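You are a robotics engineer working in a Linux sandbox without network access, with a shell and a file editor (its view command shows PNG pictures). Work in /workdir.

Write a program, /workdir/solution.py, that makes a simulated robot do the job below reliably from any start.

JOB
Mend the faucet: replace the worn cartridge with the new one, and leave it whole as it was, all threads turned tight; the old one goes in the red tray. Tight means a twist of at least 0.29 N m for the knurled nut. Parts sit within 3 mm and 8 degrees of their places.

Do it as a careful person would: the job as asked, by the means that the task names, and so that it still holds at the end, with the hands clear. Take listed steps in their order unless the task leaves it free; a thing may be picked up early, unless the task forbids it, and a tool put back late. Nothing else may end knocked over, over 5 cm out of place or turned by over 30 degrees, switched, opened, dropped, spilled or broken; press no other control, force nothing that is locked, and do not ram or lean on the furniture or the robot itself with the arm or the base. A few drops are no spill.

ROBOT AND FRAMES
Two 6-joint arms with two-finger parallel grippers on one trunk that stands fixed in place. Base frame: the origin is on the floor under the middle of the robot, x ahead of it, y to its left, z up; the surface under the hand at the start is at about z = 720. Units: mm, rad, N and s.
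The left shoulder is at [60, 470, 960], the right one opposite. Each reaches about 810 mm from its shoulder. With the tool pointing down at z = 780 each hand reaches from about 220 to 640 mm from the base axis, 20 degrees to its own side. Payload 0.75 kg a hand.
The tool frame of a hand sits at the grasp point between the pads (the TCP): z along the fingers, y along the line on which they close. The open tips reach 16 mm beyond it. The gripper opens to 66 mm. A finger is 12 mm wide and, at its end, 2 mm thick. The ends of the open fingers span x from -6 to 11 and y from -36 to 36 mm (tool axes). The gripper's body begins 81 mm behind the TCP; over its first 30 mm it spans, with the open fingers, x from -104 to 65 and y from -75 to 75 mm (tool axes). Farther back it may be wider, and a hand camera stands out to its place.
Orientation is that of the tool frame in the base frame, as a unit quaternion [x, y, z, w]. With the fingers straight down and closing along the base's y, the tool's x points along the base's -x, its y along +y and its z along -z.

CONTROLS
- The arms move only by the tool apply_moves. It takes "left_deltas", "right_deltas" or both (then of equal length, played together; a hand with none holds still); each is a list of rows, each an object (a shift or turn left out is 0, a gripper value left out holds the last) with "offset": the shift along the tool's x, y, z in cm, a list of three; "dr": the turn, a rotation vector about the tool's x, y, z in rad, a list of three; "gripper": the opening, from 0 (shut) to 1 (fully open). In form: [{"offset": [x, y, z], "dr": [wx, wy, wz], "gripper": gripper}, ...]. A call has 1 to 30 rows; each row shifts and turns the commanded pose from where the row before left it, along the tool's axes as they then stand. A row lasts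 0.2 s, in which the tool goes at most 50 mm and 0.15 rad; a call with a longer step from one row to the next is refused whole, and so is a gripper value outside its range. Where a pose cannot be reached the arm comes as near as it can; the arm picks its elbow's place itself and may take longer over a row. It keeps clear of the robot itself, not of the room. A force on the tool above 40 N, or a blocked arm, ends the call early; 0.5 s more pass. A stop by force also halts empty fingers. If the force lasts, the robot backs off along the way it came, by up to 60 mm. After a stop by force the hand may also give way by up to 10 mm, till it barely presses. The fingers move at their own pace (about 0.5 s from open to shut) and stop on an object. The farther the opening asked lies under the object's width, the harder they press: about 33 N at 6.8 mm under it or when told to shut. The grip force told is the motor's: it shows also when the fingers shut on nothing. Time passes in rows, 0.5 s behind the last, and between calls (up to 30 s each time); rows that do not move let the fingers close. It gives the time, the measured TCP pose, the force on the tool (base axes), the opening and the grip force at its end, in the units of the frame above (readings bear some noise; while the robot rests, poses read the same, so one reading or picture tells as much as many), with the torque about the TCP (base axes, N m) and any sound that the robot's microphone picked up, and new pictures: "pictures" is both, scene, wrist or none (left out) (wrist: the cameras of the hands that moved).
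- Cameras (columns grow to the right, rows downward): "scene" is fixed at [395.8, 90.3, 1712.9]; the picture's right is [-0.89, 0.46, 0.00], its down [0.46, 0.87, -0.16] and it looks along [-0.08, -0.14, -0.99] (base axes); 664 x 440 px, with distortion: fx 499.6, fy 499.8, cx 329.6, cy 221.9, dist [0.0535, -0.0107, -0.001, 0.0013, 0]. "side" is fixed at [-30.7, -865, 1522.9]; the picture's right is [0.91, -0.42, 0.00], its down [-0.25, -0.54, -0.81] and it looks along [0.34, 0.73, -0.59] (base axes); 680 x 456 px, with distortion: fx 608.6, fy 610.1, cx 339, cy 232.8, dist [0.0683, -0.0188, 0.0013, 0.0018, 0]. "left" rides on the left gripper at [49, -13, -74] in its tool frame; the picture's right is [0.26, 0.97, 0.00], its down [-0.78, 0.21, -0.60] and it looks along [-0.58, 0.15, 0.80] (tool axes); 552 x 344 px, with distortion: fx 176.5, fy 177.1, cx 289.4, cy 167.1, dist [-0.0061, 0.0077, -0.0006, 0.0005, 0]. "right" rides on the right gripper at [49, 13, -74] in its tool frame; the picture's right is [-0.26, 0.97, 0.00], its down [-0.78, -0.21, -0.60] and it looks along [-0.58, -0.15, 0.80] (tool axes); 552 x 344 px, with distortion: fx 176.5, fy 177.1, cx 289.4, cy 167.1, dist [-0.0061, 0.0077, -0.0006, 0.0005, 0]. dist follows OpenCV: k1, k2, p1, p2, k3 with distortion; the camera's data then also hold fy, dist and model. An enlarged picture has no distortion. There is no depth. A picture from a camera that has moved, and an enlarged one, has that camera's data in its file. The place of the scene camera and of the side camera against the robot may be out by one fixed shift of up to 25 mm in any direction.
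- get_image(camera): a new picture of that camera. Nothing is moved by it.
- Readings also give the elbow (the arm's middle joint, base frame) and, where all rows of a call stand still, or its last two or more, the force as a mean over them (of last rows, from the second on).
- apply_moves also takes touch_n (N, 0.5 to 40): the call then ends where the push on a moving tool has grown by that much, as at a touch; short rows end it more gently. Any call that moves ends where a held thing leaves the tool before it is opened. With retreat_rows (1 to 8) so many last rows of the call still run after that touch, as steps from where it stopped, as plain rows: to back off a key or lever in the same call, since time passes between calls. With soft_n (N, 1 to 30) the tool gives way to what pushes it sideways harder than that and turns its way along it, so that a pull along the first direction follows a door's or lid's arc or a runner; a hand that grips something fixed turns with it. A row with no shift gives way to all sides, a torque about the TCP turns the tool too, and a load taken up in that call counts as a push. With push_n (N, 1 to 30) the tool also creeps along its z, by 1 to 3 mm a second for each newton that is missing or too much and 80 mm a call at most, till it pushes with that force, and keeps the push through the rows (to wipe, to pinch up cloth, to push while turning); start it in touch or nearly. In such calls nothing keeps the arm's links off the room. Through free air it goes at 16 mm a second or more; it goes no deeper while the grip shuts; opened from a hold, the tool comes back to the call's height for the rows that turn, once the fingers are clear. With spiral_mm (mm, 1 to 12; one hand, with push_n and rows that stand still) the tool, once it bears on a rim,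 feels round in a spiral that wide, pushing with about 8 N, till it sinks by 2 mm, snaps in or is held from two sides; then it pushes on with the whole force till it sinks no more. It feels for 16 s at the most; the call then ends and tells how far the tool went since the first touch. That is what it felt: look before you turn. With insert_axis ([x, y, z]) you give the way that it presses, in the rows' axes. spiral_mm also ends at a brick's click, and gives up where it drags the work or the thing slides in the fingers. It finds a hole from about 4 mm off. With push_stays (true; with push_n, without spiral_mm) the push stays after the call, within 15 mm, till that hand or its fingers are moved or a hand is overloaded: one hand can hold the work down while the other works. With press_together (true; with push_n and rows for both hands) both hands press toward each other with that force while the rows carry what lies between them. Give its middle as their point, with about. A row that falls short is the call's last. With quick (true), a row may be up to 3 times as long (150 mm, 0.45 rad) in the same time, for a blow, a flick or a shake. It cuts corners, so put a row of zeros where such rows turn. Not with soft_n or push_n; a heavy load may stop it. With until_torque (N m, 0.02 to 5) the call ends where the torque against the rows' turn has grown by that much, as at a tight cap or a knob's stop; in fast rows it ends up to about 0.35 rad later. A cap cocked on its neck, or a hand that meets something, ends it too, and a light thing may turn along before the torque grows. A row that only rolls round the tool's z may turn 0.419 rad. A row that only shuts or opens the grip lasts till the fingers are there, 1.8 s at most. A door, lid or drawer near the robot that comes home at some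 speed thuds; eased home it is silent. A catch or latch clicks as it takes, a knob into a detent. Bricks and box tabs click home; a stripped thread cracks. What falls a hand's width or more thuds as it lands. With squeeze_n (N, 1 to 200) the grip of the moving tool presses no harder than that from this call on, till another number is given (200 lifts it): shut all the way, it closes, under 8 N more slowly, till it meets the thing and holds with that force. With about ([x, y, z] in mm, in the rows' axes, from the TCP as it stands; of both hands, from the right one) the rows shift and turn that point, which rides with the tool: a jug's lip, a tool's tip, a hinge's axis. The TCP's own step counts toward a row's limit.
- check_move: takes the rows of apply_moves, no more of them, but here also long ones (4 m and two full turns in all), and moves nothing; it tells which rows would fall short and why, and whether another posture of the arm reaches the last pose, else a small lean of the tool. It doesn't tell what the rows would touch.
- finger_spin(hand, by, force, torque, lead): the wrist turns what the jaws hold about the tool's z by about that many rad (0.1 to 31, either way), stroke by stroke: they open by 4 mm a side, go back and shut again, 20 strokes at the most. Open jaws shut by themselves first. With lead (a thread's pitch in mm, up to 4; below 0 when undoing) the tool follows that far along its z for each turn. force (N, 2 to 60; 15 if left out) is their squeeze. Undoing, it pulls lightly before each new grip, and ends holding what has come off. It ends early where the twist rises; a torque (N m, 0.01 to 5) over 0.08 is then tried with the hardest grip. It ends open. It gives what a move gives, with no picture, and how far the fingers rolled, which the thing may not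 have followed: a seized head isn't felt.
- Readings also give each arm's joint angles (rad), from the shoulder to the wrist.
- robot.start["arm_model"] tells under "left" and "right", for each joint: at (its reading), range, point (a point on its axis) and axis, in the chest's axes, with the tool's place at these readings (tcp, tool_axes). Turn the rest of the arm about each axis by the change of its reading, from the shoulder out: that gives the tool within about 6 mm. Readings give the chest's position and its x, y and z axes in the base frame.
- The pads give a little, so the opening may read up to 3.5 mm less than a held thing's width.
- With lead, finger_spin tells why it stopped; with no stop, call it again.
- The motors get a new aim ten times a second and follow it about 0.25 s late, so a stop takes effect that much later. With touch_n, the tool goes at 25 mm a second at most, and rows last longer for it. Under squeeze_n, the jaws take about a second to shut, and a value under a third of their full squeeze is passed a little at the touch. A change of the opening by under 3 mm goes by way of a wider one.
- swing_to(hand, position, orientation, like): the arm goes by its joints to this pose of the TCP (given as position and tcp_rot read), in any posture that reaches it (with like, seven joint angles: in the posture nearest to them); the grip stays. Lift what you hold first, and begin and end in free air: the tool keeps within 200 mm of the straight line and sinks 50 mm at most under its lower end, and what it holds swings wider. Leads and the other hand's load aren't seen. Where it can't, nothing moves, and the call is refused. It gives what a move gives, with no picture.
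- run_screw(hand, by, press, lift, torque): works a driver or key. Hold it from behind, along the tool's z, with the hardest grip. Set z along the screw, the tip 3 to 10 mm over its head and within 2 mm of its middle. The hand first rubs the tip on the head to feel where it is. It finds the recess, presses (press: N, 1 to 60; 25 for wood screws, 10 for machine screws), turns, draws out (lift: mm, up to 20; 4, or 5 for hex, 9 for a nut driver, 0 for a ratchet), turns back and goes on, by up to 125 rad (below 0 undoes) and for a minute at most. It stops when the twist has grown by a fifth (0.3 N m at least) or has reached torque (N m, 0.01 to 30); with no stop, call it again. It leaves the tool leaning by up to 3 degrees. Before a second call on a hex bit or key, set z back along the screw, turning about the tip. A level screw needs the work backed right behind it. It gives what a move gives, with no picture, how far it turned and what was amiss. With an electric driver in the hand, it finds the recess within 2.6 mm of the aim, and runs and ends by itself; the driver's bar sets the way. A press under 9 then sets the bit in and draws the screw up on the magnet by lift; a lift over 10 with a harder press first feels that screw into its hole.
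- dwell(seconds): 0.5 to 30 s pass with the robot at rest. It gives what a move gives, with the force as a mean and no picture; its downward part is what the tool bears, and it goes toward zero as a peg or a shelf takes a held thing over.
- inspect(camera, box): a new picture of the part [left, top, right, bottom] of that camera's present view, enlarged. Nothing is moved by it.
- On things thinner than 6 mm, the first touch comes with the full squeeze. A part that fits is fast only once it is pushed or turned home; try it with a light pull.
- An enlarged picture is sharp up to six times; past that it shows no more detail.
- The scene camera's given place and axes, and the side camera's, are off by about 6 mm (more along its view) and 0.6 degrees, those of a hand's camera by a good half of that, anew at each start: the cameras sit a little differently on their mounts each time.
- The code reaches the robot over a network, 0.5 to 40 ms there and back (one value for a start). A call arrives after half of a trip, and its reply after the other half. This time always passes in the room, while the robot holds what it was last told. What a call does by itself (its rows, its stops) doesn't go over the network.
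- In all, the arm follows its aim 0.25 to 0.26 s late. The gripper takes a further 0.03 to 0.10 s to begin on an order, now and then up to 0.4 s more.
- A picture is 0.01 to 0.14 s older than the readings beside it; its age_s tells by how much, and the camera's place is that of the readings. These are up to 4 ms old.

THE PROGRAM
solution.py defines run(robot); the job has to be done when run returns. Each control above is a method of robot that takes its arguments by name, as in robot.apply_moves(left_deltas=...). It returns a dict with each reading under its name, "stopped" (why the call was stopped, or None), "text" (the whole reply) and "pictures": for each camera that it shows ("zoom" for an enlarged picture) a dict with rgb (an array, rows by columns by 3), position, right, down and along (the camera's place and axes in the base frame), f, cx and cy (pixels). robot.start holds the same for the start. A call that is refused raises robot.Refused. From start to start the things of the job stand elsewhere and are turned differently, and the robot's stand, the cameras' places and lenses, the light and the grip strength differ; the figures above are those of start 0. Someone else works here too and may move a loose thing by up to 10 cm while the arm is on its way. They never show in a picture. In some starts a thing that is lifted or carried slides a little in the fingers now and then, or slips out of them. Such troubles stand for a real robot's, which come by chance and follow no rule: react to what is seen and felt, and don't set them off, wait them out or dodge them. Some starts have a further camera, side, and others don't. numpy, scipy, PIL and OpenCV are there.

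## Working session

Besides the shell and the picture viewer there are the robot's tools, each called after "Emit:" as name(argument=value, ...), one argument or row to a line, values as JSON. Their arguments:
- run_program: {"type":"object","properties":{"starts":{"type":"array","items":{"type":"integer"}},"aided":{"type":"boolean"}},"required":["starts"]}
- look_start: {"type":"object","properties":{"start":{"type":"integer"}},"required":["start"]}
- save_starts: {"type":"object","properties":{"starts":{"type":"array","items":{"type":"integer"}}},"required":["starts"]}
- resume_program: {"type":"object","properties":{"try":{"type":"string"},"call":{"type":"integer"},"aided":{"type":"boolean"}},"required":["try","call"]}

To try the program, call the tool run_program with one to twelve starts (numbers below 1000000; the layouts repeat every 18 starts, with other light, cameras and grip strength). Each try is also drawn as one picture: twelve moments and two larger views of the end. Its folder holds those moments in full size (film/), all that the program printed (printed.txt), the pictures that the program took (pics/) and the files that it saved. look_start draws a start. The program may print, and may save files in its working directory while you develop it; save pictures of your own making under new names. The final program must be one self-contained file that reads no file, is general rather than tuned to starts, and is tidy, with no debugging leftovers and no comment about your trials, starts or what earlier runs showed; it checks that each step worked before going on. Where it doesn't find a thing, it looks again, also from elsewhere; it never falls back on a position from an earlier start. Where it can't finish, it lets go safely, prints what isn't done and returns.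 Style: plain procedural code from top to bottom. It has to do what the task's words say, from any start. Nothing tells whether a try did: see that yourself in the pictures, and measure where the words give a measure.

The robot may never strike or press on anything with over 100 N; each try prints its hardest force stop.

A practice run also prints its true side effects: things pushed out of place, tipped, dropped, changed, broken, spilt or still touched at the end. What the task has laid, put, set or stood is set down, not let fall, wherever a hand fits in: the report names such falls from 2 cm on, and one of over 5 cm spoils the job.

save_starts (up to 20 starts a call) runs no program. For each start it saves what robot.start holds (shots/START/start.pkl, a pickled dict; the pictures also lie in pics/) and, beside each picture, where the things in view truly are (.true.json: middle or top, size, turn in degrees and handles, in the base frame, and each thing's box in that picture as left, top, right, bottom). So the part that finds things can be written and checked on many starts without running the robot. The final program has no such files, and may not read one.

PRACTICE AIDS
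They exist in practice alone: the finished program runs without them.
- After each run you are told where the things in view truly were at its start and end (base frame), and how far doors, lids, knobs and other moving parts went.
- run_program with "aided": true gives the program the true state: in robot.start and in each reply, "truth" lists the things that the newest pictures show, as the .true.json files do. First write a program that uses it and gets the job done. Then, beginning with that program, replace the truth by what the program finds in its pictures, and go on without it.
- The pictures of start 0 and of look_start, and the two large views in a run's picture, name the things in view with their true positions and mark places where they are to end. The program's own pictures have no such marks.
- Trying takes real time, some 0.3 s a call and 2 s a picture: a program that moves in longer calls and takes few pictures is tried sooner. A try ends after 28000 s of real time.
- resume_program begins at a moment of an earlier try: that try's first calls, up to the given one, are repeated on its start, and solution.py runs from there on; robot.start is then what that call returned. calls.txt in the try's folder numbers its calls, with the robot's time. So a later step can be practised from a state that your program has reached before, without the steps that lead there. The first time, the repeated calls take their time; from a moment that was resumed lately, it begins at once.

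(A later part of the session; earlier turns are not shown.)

Emit:
run_program(
  starts=[155,156,160,161,162,163,164,165,170,171],
)

```text
start 155: the program ran to its end; ended at 1285 s after 1120 calls; force stops 6, the hardest at 40 N; side effects: none; picture: runs/040_start155/film.png
truly, at the start (base frame, mm): new cartridge middle [556.0, -273.0, 758.0], turned 89.0 degrees; faucet handle middle [495.0, -52.0, 862.0], turned -90.0 degrees; dome cover middle [495.0, -86.0, 826.0], turned -90.0 degrees; scrap top [517.0, 275.0, 724.0], turned -84.0 degrees; white tray middle [402.0, -368.0, 728.0], turned -80.0 degrees; spare faucet middle [495.0, -30.0, 770.0], turned -90.0 degrees; red tray middle [517.0, 275.0, 728.0], turned -84.0 degrees
truly, at the end (base frame, mm): new cartridge middle [490.0, -92.0, 824.0], turned -91.0 degrees; faucet handle middle [492.0, -58.0, 862.0], turned -92.0 degrees; dome cover middle [491.0, -92.0, 826.0], turned -95.0 degrees; worn cartridge middle [512.0, 276.0, 762.0], turned -91.0 degrees; scrap top [517.0, 275.0, 724.0], turned -84.0 degrees; white tray middle [402.0, -368.0, 728.0], turned -80.0 degrees; red tray middle [517.0, 275.0, 728.0], turned -84.0 degrees; side rail middle [490.0, 561.0, 742.0], turned 0.0 degrees; spare faucet middle [494.0, -36.0, 770.0], turned -93.0 degrees
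truly, parts that move: green welcome box left inner wall turns from 90 (shut) to 0 (open) degrees: 0 at the start, 0 to 0 on the way, 0 at the end; green welcome box left wall top turns from 90 (shut) to 0 (open) degrees: 0 at the start, 0 to 0 on the way, 0 at the end; green welcome box left back ear turns from 90 (shut) to 0 (open) degrees: 0 at the start, 0 to 0 on the way, 0 at the end; green welcome box left lid wing turns from 90 (shut) to 0 (open) degrees: 0 at the start, 0 to 0 on the way, 0 at the end; green welcome box left outer wall turns from 90 (shut) to 0 (open) degrees: -0 at the start, -0 to -0 on the way, -0 at the end; green welcome box left front ear turns from 90 (shut) to 0 (open) degrees: -0 at the start, -0 to -0 on the way, -0 at the end; green welcome box lid turns from 90 (shut) to 0 (open) degrees: -0 at the start, -0 to -0 on the way, -0 at the end
The nut holds against 0.57 N m.
The faucet is mended and the worn cartridge is in the red tray.

start 156: the program ran to its end; ended at 1138 s after 977 calls; force stops 0; side effects: none; picture: runs/040_start156/film.png
truly, at the start (base frame, mm): new cartridge middle [293.0, -103.0, 758.0], turned 161.0 degrees; faucet handle middle [445.0, 98.0, 862.0], turned -90.0 degrees; dome cover middle [445.0, 64.0, 826.0], turned -90.0 degrees; scrap top [486.0, 369.0, 724.0], turned -86.0 degrees; spare faucet middle [445.0, 120.0, 770.0], turned -90.0 degrees; white tray middle [472.0, -179.0, 728.0], turned -87.0 degrees; red tray middle [486.0, 369.0, 728.0], turned -86.0 degrees
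truly, at the end (base frame, mm): new cartridge middle [443.0, 64.0, 824.0], turned -89.0 degrees; faucet handle middle [444.0, 98.0, 862.0], turned -89.0 degrees; dome cover middle [445.0, 64.0, 826.0], turned -93.0 degrees; worn cartridge middle [485.0, 368.0, 762.0], turned -91.0 degrees; scrap top [486.0, 369.0, 724.0], turned -86.0 degrees; red tray middle [486.0, 369.0, 728.0], turned -86.0 degrees; tea packet middle [430.0, -490.0, 731.0], turned -82.0 degrees; white tray middle [472.0, -179.0, 728.0], turned -87.0 degrees; spare faucet middle [445.0, 119.0, 770.0], turned -90.0 degrees; green welcome box left inner wall middle [326.0, -587.0, 721.0], turned to 0.0 degrees (shut 90.0, open 0.0); chocolate packet middle [540.0, -510.0, 728.0], turned -95.0 degrees
truly, parts that move: green welcome box left inner wall turns from 90 (shut) to 0 (open) degrees: 0 at the start, 0 to 0 on the way, 0 at the end; green welcome box left wall top turns from 90 (shut) to 0 (open) degrees: 0 at the start, 0 to 0 on the way, 0 at the end
The nut holds against 0.59 N m.
The faucet is mended and the worn cartridge is in the red tray.

start 160: the program ran to its end; ended at 1235 s after 1060 calls; force stops 0; side effects: none; picture: runs/040_start160/film.png
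truly, at the start (base frame, mm): new cartridge middle [450.0, -254.0, 762.0], turned -77.0 degrees; faucet handle middle [445.0, 48.0, 862.0], turned -90.0 degrees; dome cover middle [445.0, 14.0, 826.0], turned -90.0 degrees; scrap top [311.0, 305.0, 724.0], turned -96.0 degrees; spare faucet middle [445.0, 70.0, 770.0], turned -90.0 degrees; red tray middle [311.0, 305.0, 728.0], turned -96.0 degrees; white tray middle [451.0, -254.0, 728.0], turned -77.0 degrees; faucet leaflet middle [666.0, -18.0, 853.0], turned -93.0 degrees
truly, at the end (base frame, mm): new cartridge middle [444.0, 14.0, 824.0], turned -93.0 degrees; faucet handle middle [446.0, 48.0, 863.0], turned -92.0 degrees; dome cover middle [445.0, 14.0, 826.0], turned -73.0 degrees; worn cartridge middle [315.0, 302.0, 762.0], turned -90.0 degrees; scrap top [311.0, 305.0, 724.0], turned -96.0 degrees; red tray middle [311.0, 305.0, 728.0], turned -96.0 degrees; white tray middle [451.0, -254.0, 728.0], turned -77.0 degrees; tea packet middle [430.0, -540.0, 731.0], turned -82.0 degrees; spare faucet middle [445.0, 69.0, 770.0], turned -90.0 degrees
truly, parts that move: green welcome box left inner wall turns from 90 (shut) to 0 (open) degrees: 0 at the start, 0 to 0 on the way, 0 at the end; green welcome box left wall top turns from 90 (shut) to 0 (open) degrees: 0 at the start, 0 to 0 on the way, 0 at the end
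Setback: the ring is no longer where it was.
The nut holds against 0.55 N m.
The faucet is mended and the worn cartridge is in the red tray.

start 161: the program ran to its end; ended at 1145 s after 998 calls; force stops 0; side effects: none; picture: runs/040_start161/film.png
truly, at the start (base frame, mm): new cartridge middle [467.0, -249.0, 758.0], turned 162.0 degrees; faucet handle middle [395.0, -102.0, 862.0], turned -90.0 degrees; dome cover middle [395.0, -136.0, 826.0], turned -90.0 degrees; scrap top [369.0, 240.0, 724.0], turned -87.0 degrees; spare faucet middle [395.0, -80.0, 770.0], turned -90.0 degrees; white tray middle [421.0, -379.0, 728.0], turned -80.0 degrees; red tray middle [369.0, 240.0, 728.0], turned -87.0 degrees; faucet leaflet middle [651.0, -36.0, 853.0], turned -77.0 degrees
truly, at the end (base frame, mm): new cartridge middle [394.0, -137.0, 824.0], turned -91.0 degrees; faucet handle middle [395.0, -103.0, 863.0], turned -89.0 degrees; dome cover middle [395.0, -137.0, 826.0], turned -90.0 degrees; worn cartridge middle [364.0, 244.0, 762.0], turned -90.0 degrees; scrap top [369.0, 240.0, 724.0], turned -87.0 degrees; red tray middle [369.0, 240.0, 728.0], turned -87.0 degrees; white tray middle [421.0, -379.0, 728.0], turned -80.0 degrees; side rail middle [390.0, 511.0, 742.0], turned 0.0 degrees; spare faucet middle [395.0, -81.0, 770.0], turned -90.0 degrees; side rail middle [390.0, 565.0, 742.0], turned 0.0 degrees
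truly, parts that move: green welcome box left inner wall turns from 90 (shut) to 0 (open) degrees: 0 at the start, 0 to 0 on the way, 0 at the end; green welcome box left wall top turns from 90 (shut) to 0 (open) degrees: 0 at the start, 0 to 0 on the way, 0 at the end; green welcome box left outer wall turns from 90 (shut) to 0 (open) degrees: -0 at the start, -0 to -0 on the way, -0 at the end; green welcome box left back ear turns from 90 (shut) to 0 (open) degrees: 0 at the start, 0 to 0 on the way, 0 at the end; green welcome box left front ear turns from 90 (shut) to 0 (open) degrees: -0 at the start, -0 to -0 on the way, -0 at the end; green welcome box left lid wing turns from 90 (shut) to 0 (open) degrees: 0 at the start, 0 to 0 on the way, 0 at the end
The nut holds against 0.55 N m.
The faucet is mended and the worn cartridge is in the red tray.

start 162: the program ran to its end; ended at 1199 s after 1049 calls; force stops 0; side effects: none; picture: runs/040_start162/film.png
truly, at the start (base frame, mm): new cartridge middle [328.0, -149.0, 758.0], turned -115.0 degrees; faucet handle middle [445.0, -52.0, 862.0], turned -90.0 degrees; dome cover middle [445.0, -86.0, 826.0], turned -90.0 degrees; scrap top [351.0, 254.0, 724.0], turned -74.0 degrees; red tray middle [351.0, 254.0, 728.0], turned -74.0 degrees; spare faucet middle [445.0, -30.0, 770.0], turned -90.0 degrees; white tray middle [371.0, -336.0, 728.0], turned -87.0 degrees
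truly, at the end (base frame, mm): new cartridge middle [444.0, -86.0, 824.0], turned -90.0 degrees; faucet handle middle [445.0, -52.0, 862.0], turned -90.0 degrees; dome cover middle [445.0, -86.0, 826.0], turned -90.0 degrees; worn cartridge middle [347.0, 253.0, 762.0], turned -91.0 degrees; scrap top [351.0, 254.0, 724.0], turned -74.0 degrees; red tray middle [351.0, 254.0, 728.0], turned -74.0 degrees; white tray middle [371.0, -336.0, 728.0], turned -87.0 degrees; side rail middle [440.0, 561.0, 742.0], turned 0.0 degrees; spare faucet middle [445.0, -31.0, 770.0], turned -90.0 degrees; side rail middle [440.0, 615.0, 742.0], turned 0.0 degrees
truly, parts that move: green welcome box left inner wall turns from 90 (shut) to 0 (open) degrees: 0 at the start, 0 to 0 on the way, 0 at the end; green welcome box left lid wing turns from 90 (shut) to 0 (open) degrees: 0 at the start, 0 to 0 on the way, 0 at the end; green welcome box left wall top turns from 90 (shut) to 0 (open) degrees: 0 at the start, 0 to 0 on the way, 0 at the end; green welcome box left back ear turns from 90 (shut) to 0 (open) degrees: 0 at the start, 0 to 0 on the way, 0 at the end; green welcome box left outer wall turns from 90 (shut) to 0 (open) degrees: -0 at the start, -0 to -0 on the way, -0 at the end; green welcome box left front ear turns from 90 (shut) to 0 (open) degrees: -0 at the start, -0 to -0 on the way, -0 at the end; green welcome box back wall turns from 90 (shut) to 0 (open) degrees: -0 at the start, -0 to -0 on the way, -0 at the end; green welcome box front wall turns from 90 (shut) to 0 (open) degrees: 0 at the start, 0 to 0 on the way, 0 at the end
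Setback: the ring is no longer where it was.
The nut holds against 0.54 N m.
The faucet is mended and the worn cartridge is in the red tray.

start 163: the program ran to its end; ended at 1181 s after 1025 calls; force stops 1, the hardest at 40 N; side effects: none; picture: runs/040_start163/film.png
truly, at the start (base frame, mm): new cartridge middle [285.0, -169.0, 758.0], turned 55.0 degrees; faucet handle middle [445.0, -2.0, 862.0], turned -90.0 degrees; dome cover middle [445.0, -36.0, 826.0], turned -90.0 degrees; scrap top [348.0, 283.0, 724.0], turned -117.0 degrees; spare faucet middle [445.0, 20.0, 770.0], turned -90.0 degrees; red tray middle [348.0, 283.0, 728.0], turned -117.0 degrees; white tray middle [549.0, -262.0, 728.0], turned -79.0 degrees
truly, at the end (base frame, mm): new cartridge middle [443.0, -38.0, 824.0], turned -91.0 degrees; faucet handle middle [445.0, -4.0, 862.0], turned -91.0 degrees; dome cover middle [444.0, -38.0, 826.0], turned -61.0 degrees; worn cartridge middle [345.0, 282.0, 762.0], turned -90.0 degrees; scrap top [349.0, 283.0, 724.0], turned -117.0 degrees; red tray middle [349.0, 283.0, 728.0], turned -117.0 degrees; white tray middle [549.0, -262.0, 728.0], turned -79.0 degrees; tea packet middle [430.0, -590.0, 731.0], turned -82.0 degrees; side rail middle [440.0, 611.0, 742.0], turned 0.0 degrees
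truly, parts that move: green welcome box left inner wall turns from 90 (shut) to 0 (open) degrees: 0 at the start, 0 to 0 on the way, 0 at the end; green welcome box left wall top turns from 90 (shut) to 0 (open) degrees: 0 at the start, 0 to 0 on the way, 0 at the end; green welcome box left outer wall turns from 90 (shut) to 0 (open) degrees: -0 at the start, -0 to -0 on the way, -0 at the end; green welcome box left front ear turns from 90 (shut) to 0 (open) degrees: -0 at the start, -0 to -0 on the way, -0 at the end; green welcome box left back ear turns from 90 (shut) to 0 (open) degrees: 0 at the start, 0 to 0 on the way, 0 at the end; green welcome box left lid wing turns from 90 (shut) to 0 (open) degrees: 0 at the start, 0 to 0 on the way, 0 at the end
The nut holds against 0.59 N m.
The faucet is mended and the worn cartridge is in the red tray.

start 164: the program ran to its end; ended at 1195 s after 1052 calls; force stops 0; side effects: none; picture: runs/040_start164/film.png
truly, at the start (base frame, mm): new cartridge middle [513.0, -166.0, 758.0], turned -83.0 degrees; faucet handle middle [395.0, -2.0, 862.0], turned -90.0 degrees; dome cover middle [395.0, -36.0, 826.0], turned -90.0 degrees; scrap top [483.0, 345.0, 724.0], turned -52.0 degrees; spare faucet middle [395.0, 20.0, 770.0], turned -90.0 degrees; white tray middle [333.0, -288.0, 728.0], turned -73.0 degrees; red tray middle [483.0, 345.0, 728.0], turned -52.0 degrees
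truly, at the end (base frame, mm): new cartridge middle [394.0, -36.0, 824.0], turned -91.0 degrees; faucet handle middle [396.0, -2.0, 862.0], turned -91.0 degrees; dome cover middle [395.0, -36.0, 826.0], turned -95.0 degrees; worn cartridge middle [479.0, 345.0, 762.0], turned -90.0 degrees; scrap top [483.0, 345.0, 724.0], turned -52.0 degrees; white tray middle [333.0, -288.0, 728.0], turned -73.0 degrees; red tray middle [483.0, 345.0, 728.0], turned -52.0 degrees; tea packet middle [380.0, -590.0, 731.0], turned -82.0 degrees; side rail middle [390.0, 611.0, 742.0], turned 0.0 degrees
truly, parts that move: green welcome box left inner wall turns from 90 (shut) to 0 (open) degrees: 0 at the start, 0 to 0 on the way, 0 at the end; green welcome box left lid wing turns from 90 (shut) to 0 (open) degrees: 0 at the start, 0 to 0 on the way, 0 at the end; green welcome box left wall top turns from 90 (shut) to 0 (open) degrees: 0 at the start, 0 to 0 on the way, 0 at the end; green welcome box left back ear turns from 90 (shut) to 0 (open) degrees: 0 at the start, 0 to 0 on the way, 0 at the end; green welcome box left outer wall turns from 90 (shut) to 0 (open) degrees: -0 at the start, -0 to -0 on the way, -0 at the end; green welcome box left front ear turns from 90 (shut) to 0 (open) degrees: -0 at the start, -0 to -0 on the way, -0 at the end; green welcome box back wall turns from 90 (shut) to 0 (open) degrees: -0 at the start, -0 to -0 on the way, -0 at the end
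The nut holds against 0.67 N m.
Setback: the dome is no longer where it was.
The faucet is mended and the worn cartridge is in the red tray.

start 165: the program ran to its end; ended at 1225 s after 1054 calls; force stops 0; side effects: none; picture: runs/040_start165/film.png
truly, at the start (base frame, mm): new cartridge middle [284.0, -101.0, 758.0], turned 93.0 degrees; faucet handle middle [395.0, -52.0, 862.0], turned -90.0 degrees; dome cover middle [395.0, -86.0, 826.0], turned -90.0 degrees; scrap top [382.0, 197.0, 724.0], turned -82.0 degrees; spare faucet middle [395.0, -30.0, 770.0], turned -90.0 degrees; red tray middle [382.0, 197.0, 728.0], turned -82.0 degrees; faucet leaflet middle [605.0, 20.0, 853.0], turned -94.0 degrees; white tray middle [444.0, -307.0, 728.0], turned -89.0 degrees
truly, at the end (base frame, mm): new cartridge middle [394.0, -86.0, 824.0], turned -89.0 degrees; faucet handle middle [395.0, -52.0, 862.0], turned -89.0 degrees; dome cover middle [395.0, -86.0, 826.0], turned -88.0 degrees; worn cartridge middle [376.0, 193.0, 762.0], turned -91.0 degrees; scrap top [383.0, 197.0, 724.0], turned -82.0 degrees; white tray middle [444.0, -307.0, 728.0], turned -89.0 degrees; red tray middle [383.0, 197.0, 728.0], turned -82.0 degrees; side rail middle [390.0, 561.0, 742.0], turned 0.0 degrees; spare faucet middle [395.0, -30.0, 770.0], turned -90.0 degrees; side rail middle [390.0, 615.0, 742.0], turned 0.0 degrees
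truly, parts that move: green welcome box left inner wall turns from 90 (shut) to 0 (open) degrees: 0 at the start, 0 to 0 on the way, 0 at the end; green welcome box left wall top turns from 90 (shut) to 0 (open) degrees: 0 at the start, 0 to 0 on the way, 0 at the end; green welcome box left outer wall turns from 90 (shut) to 0 (open) degrees: -0 at the start, -0 to -0 on the way, -0 at the end; green welcome box left back ear turns from 90 (shut) to 0 (open) degrees: 0 at the start, 0 to 0 on the way, 0 at the end; green welcome box left front ear turns from 90 (shut) to 0 (open) degrees: -0 at the start, -0 to -0 on the way, -0 at the end; green welcome box left lid wing turns from 90 (shut) to 0 (open) degrees: 0 at the start, 0 to 0 on the way, 0 at the end; green welcome box tuck flap turns from 90 (shut) to 0 (open) degrees: -0 at the start, -0 to -0 on the way, -0 at the end; green welcome box lid turns from 90 (shut) to 0 (open) degrees: -0 at the start, -0 to -0 on the way, -0 at the end
The nut holds against 0.54 N m.
The faucet is mended and the worn cartridge is in the red tray.

start 170: the program ran to its end; ended at 1151 s after 1006 calls; force stops 0; side effects: none; picture: runs/040_start170/film.png
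truly, at the start (base frame, mm): new cartridge middle [287.0, -191.0, 758.0], turned -69.0 degrees; faucet handle middle [395.0, -102.0, 862.0], turned -90.0 degrees; dome cover middle [395.0, -136.0, 826.0], turned -90.0 degrees; scrap top [326.0, 256.0, 724.0], turned -110.0 degrees; spare faucet middle [395.0, -80.0, 770.0], turned -90.0 degrees; white tray middle [360.0, -346.0, 728.0], turned -59.0 degrees; red tray middle [326.0, 256.0, 728.0], turned -110.0 degrees; faucet leaflet middle [664.0, -62.0, 853.0], turned -107.0 degrees
truly, at the end (base frame, mm): new cartridge middle [394.0, -136.0, 824.0], turned -90.0 degrees; faucet handle middle [396.0, -102.0, 862.0], turned -90.0 degrees; dome cover middle [395.0, -136.0, 826.0], turned -90.0 degrees; worn cartridge middle [323.0, 258.0, 762.0], turned -90.0 degrees; scrap top [326.0, 255.0, 724.0], turned -110.0 degrees; red tray middle [326.0, 255.0, 728.0], turned -110.0 degrees; white tray middle [360.0, -346.0, 728.0], turned -59.0 degrees; side rail middle [390.0, 511.0, 742.0], turned 0.0 degrees; spare faucet middle [395.0, -80.0, 770.0], turned -90.0 degrees; side rail middle [390.0, 565.0, 742.0], turned 0.0 degrees
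truly, parts that move: green welcome box left inner wall turns from 90 (shut) to 0 (open) degrees: 0 at the start, 0 to 0 on the way, 0 at the end; green welcome box left lid wing turns from 90 (shut) to 0 (open) degrees: 0 at the start, 0 to 0 on the way, 0 at the end; green welcome box left back ear turns from 90 (shut) to 0 (open) degrees: 0 at the start, 0 to 0 on the way, 0 at the end; green welcome box left wall top turns from 90 (shut) to 0 (open) degrees: 0 at the start, 0 to 0 on the way, 0 at the end; green welcome box left outer wall turns from 90 (shut) to 0 (open) degrees: -0 at the start, -0 to -0 on the way, -0 at the end; green welcome box left front ear turns from 90 (shut) to 0 (open) degrees: -0 at the start, -0 to -0 on the way, -0 at the end
The nut holds against 0.59 N m.
The faucet is mended and the worn cartridge is in the red tray.

start 171: the program ran to its end; ended at 1208 s after 1052 calls; force stops 1, the hardest at 40 N; side effects: none; picture: runs/040_start171/film.png
truly, at the start (base frame, mm): new cartridge middle [479.0, -188.0, 758.0], turned -73.0 degrees; faucet handle middle [395.0, -2.0, 862.0], turned -90.0 degrees; dome cover middle [395.0, -36.0, 826.0], turned -90.0 degrees; scrap top [408.0, 347.0, 724.0], turned -91.0 degrees; spare faucet middle [395.0, 20.0, 770.0], turned -90.0 degrees; white tray middle [336.0, -271.0, 728.0], turned -60.0 degrees; faucet leaflet middle [647.0, -93.0, 853.0], turned -90.0 degrees; red tray middle [408.0, 347.0, 728.0], turned -91.0 degrees
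truly, at the end (base frame, mm): new cartridge middle [394.0, -36.0, 824.0], turned -92.0 degrees; faucet handle middle [397.0, -3.0, 863.0], turned -93.0 degrees; dome cover middle [395.0, -36.0, 826.0], turned -91.0 degrees; worn cartridge middle [403.0, 345.0, 762.0], turned -89.0 degrees; scrap top [408.0, 347.0, 724.0], turned -91.0 degrees; white tray middle [336.0, -271.0, 728.0], turned -60.0 degrees; red tray middle [408.0, 347.0, 728.0], turned -91.0 degrees; tea packet middle [380.0, -590.0, 731.0], turned -82.0 degrees; side rail middle [390.0, 611.0, 742.0], turned 0.0 degrees; spare faucet middle [395.0, 19.0, 770.0], turned -90.0 degrees
truly, parts that move: green welcome box left inner wall turns from 90 (shut) to 0 (open) degrees: 0 at the start, 0 to 0 on the way, 0 at the end; green welcome box left lid wing turns from 90 (shut) to 0 (open) degrees: 0 at the start, 0 to 0 on the way, 0 at the end; green welcome box left wall top turns from 90 (shut) to 0 (open) degrees: 0 at the start, 0 to 0 on the way, 0 at the end; green welcome box left back ear turns from 90 (shut) to 0 (open) degrees: 0 at the start, 0 to 0 on the way, 0 at the end; green welcome box left outer wall turns from 90 (shut) to 0 (open) degrees: -0 at the start, -0 to -0 on the way, -0 at the end; green welcome box left front ear turns from 90 (shut) to 0 (open) degrees: -0 at the start, -0 to -0 on the way, -0 at the end; green welcome box tuck flap turns from 90 (shut) to 0 (open) degrees: -0 at the start, -0 to -0 on the way, -0 at the end; green welcome box lid turns from 90 (shut) to 0 (open) degrees: -0 at the start, -0 to -0 on the way, -0 at the end
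The nut holds against 0.57 N m.
The faucet is mended and the worn cartridge is in the red tray.
```

```bash
cd /workdir && cmp solution.py final_b.py && echo same && wc solution.py && python3 lint.py; ls runs | tail -12; cat sb2.py; cat sb.py
```

```text
same
 1651  9014 70846 solution.py
unused top: ['run']
red_coloured unused {'wood'}
unused fields {None}
fields read but never set {'apply_moves', 'start', 'Refused', 'equations', 'x', 'swing_to', 'inspect'}
039_start137
039_start138
040_start155
040_start156
040_start160
040_start161
040_start162
040_start163
040_start164
040_start165
040_start170
040_start171
import json,glob,sys,os,numpy as np
from PIL import Image,ImageDraw
d=sys.argv[1]
fs=sorted(glob.glob(f'runs/{d}/pics/*_zoom.png'),key=lambda f:int(os.path.basename(f).split('_')[0]))[int(sys.argv[2]):int(sys.argv[3]) or None]
W=Image.new('RGB',(5*320,200*((len(fs)+4)//5)))
for i,f in enumerate(fs):
    im=Image.open(f).convert('RGB').resize((320,200)); ImageDraw.Draw(im).text((3,3),os.path.basename(f),fill='yellow'); W.paste(im,(320*(i%5),200*(i//5)))
W.save('v/a.png')
import json,glob,sys,os,numpy as np
from PIL import Image,ImageDraw
rows=[]
for d in sys.argv[1:]:
    fs=sorted(glob.glob(f'runs/{d}/pics/*_zoom.json'),key=lambda f:int(os.path.basename(f).split('_')[0]))
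    js=[json.load(open(f)) for f in fs]; n=[int(os.path.basename(f).split('_')[0]) for f in fs]
    z=np.array([j['position'][2] for j in js])
    for i in range(30,len(z)-2):
        if 1080<z[i]<1120 and z[i-4]<900:
            print(d,n[i-4:i+2],z[i-4:i+2]); rows.append([(d,n[k],fs[k][:-4]+'png') for k in (i-5,i-4,i,i+1)])
W=Image.new('RGB',(4*400,250*len(rows)))
for r,row in enumerate(rows):
    for c,(d,k,f) in enumerate(row):
        im=Image.open(f).convert('RGB').resize((400,250)); ImageDraw.Draw(im).text((3,3),f'{d} {k}',fill='yellow'); W.paste(im,(400*c,250*r))
W.save('v/a.png')
```

View /workdir/runs/040_start155/film.png

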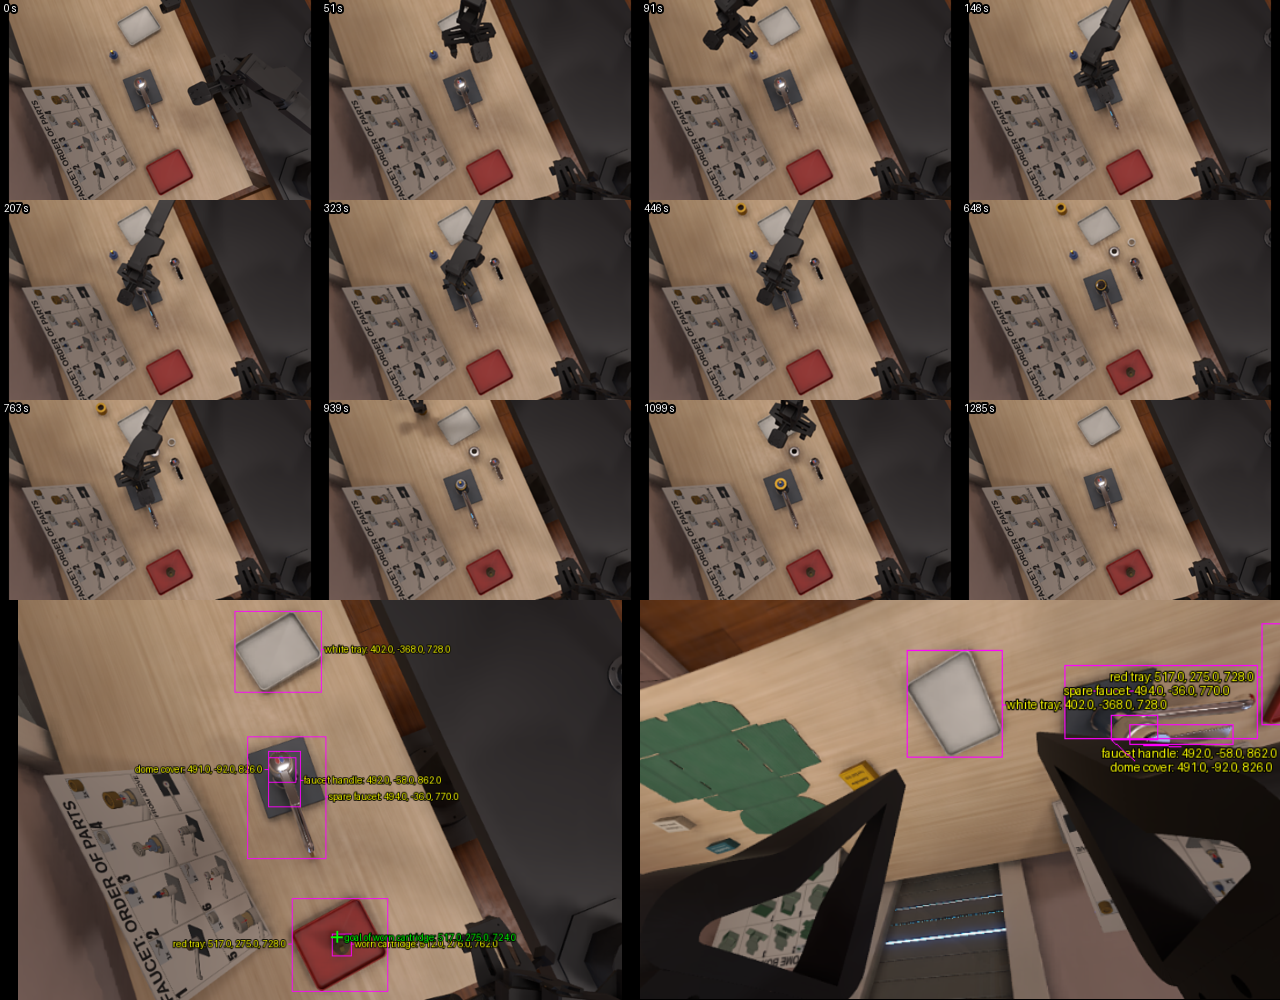

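```bash
cd /workdir && python3 sb2.py 040_start155 -65 -25 && cp v/a.png v/a155.png; python3 sb.py 040_start160 040_start162 040_start164 && cp v/a.png v/amoved.png; for d in runs/040_*; do echo == $d; cat $d/printed.txt; done; ls runs/040_start155
```

```text
040_start160 [683, 698, 702, 705, 708, 711] [ 837.   977.9  979.1 1010.2 1096.1  990.9]
040_start162 [681, 697, 701, 704, 707, 710] [ 846.3  993.1  996.  1013.1 1100.4  993.8]
040_start164 [908, 924, 927, 930, 933, 936] [ 863.2  991.6  991.5 1014.  1098.4  995. ]
== runs/040_start155
The nut holds against 0.57 N m.
The faucet is mended and the worn cartridge is in the red tray.
== runs/040_start156
The nut holds against 0.59 N m.
The faucet is mended and the worn cartridge is in the red tray.
== runs/040_start160
Setback: the ring is no longer where it was.
The nut holds against 0.55 N m.
The faucet is mended and the worn cartridge is in the red tray.
== runs/040_start161
The nut holds against 0.55 N m.
The faucet is mended and the worn cartridge is in the red tray.
== runs/040_start162
Setback: the ring is no longer where it was.
The nut holds against 0.54 N m.
The faucet is mended and the worn cartridge is in the red tray.
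== runs/040_start163
The nut holds against 0.59 N m.
The faucet is mended and the worn cartridge is in the red tray.
== runs/040_start164
The nut holds against 0.67 N m.
Setback: the dome is no longer where it was.
The faucet is mended and the worn cartridge is in the red tray.
== runs/040_start165
The nut holds against 0.54 N m.
The faucet is mended and the worn cartridge is in the red tray.
== runs/040_start170
The nut holds against 0.59 N m.
The faucet is mended and the worn cartridge is in the red tray.
== runs/040_start171
The nut holds against 0.57 N m.
The faucet is mended and the worn cartridge is in the red tray.
calls.txt
film
film.png
pics
printed.txt
solution.py
```

View /workdir/v/a155.png

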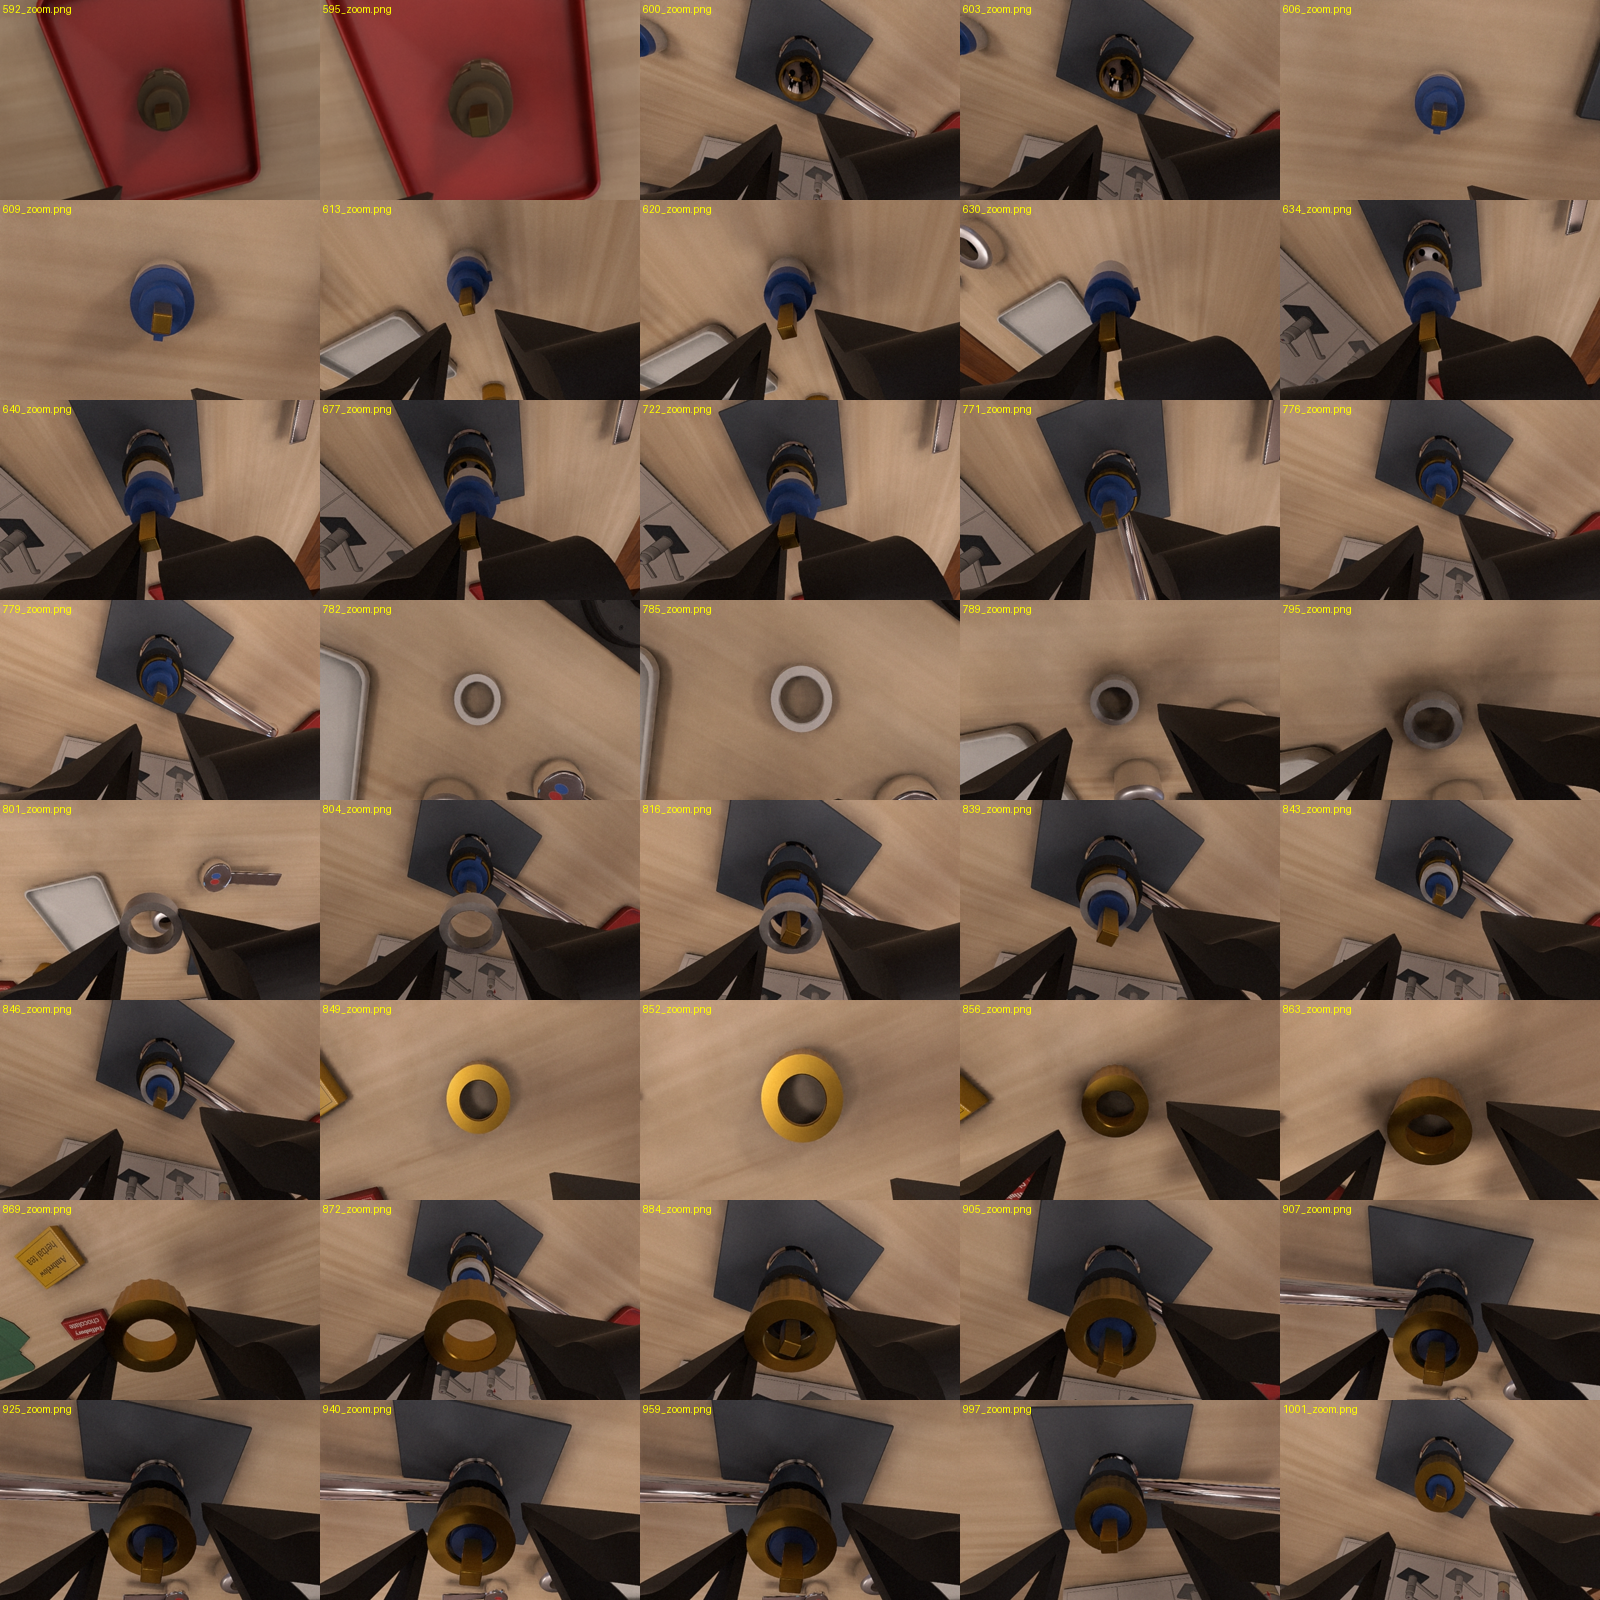

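View /workdir/v/amoved.png

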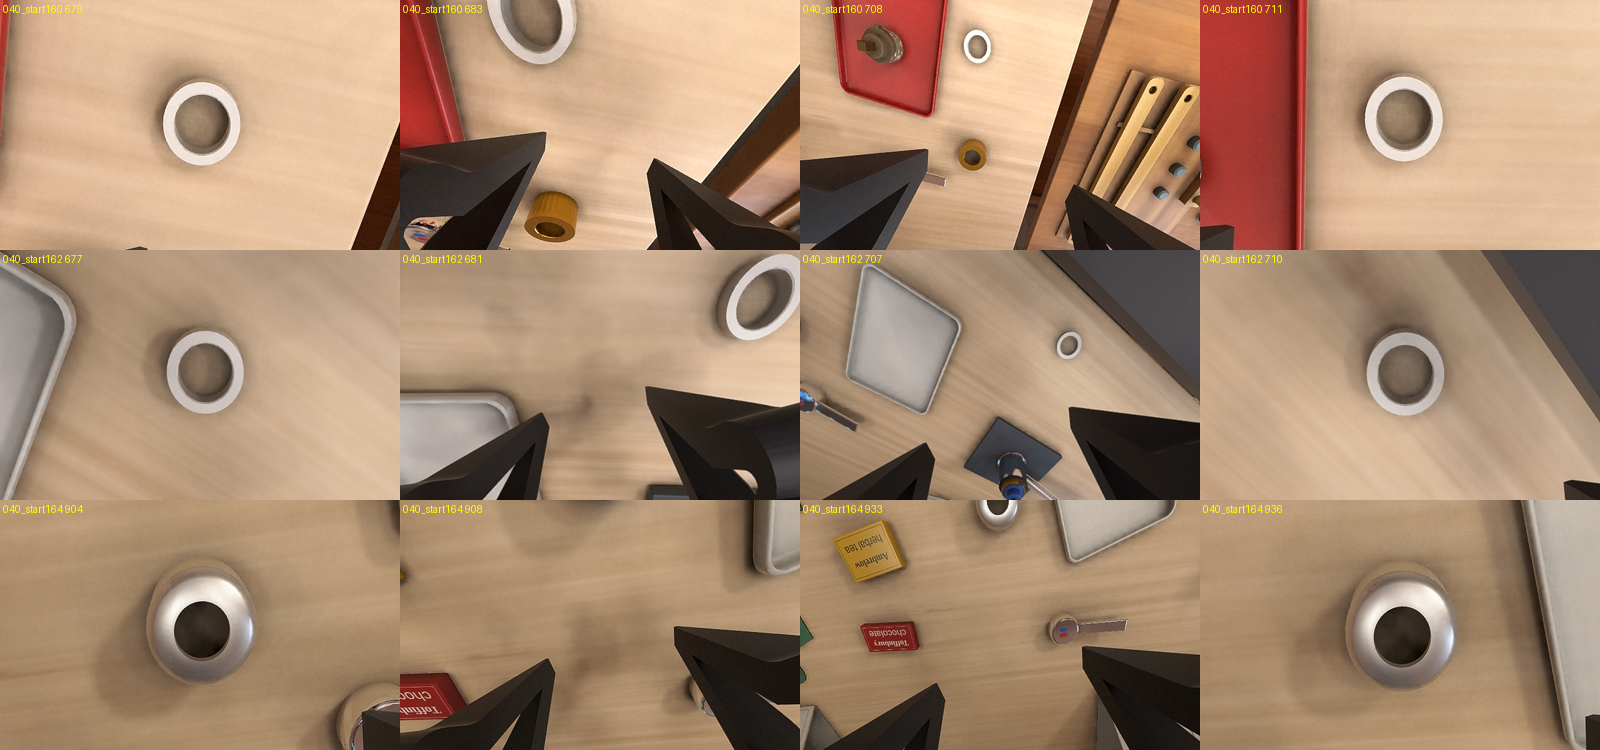

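```bash
cd /workdir && head -5 runs/040_start156/calls.txt; grep -n -i "spin\|until_torque" runs/040_start156/calls.txt | head -40; ls runs/040_start156/film; grep -n -i "stop" runs/040_start155/calls.txt | head -20
```

```text
1 3.2 s apply_moves
2 4.1 s apply_moves
3 4.1 s inspect
4 6.1 s apply_moves
5 6.2 s inspect
00_0s.png
01_40s.png
02_83s.png
03_139s.png
04_198s.png
05_273s.png
06_378s.png
07_523s.png
08_680s.png
09_842s.png
10_984s.png
11_1138s.png
```

```bash
cd /workdir && cat > endm.py <<'E'
import glob
from PIL import Image,ImageDraw
ds=sorted(glob.glob('runs/040_*'))
W=Image.new('RGB',(3*620,4*400))
for i,d in enumerate(ds):
    im=Image.open(d+'/film.png').convert('RGB').crop((10,600,630,1000)); ImageDraw.Draw(im).text((12,3),d,fill='cyan'); W.paste(im,(620*(i%3),400*(i//3)))
W.save('v/ends.png')
E
python3 endm.py
```

```text
(no output)
```

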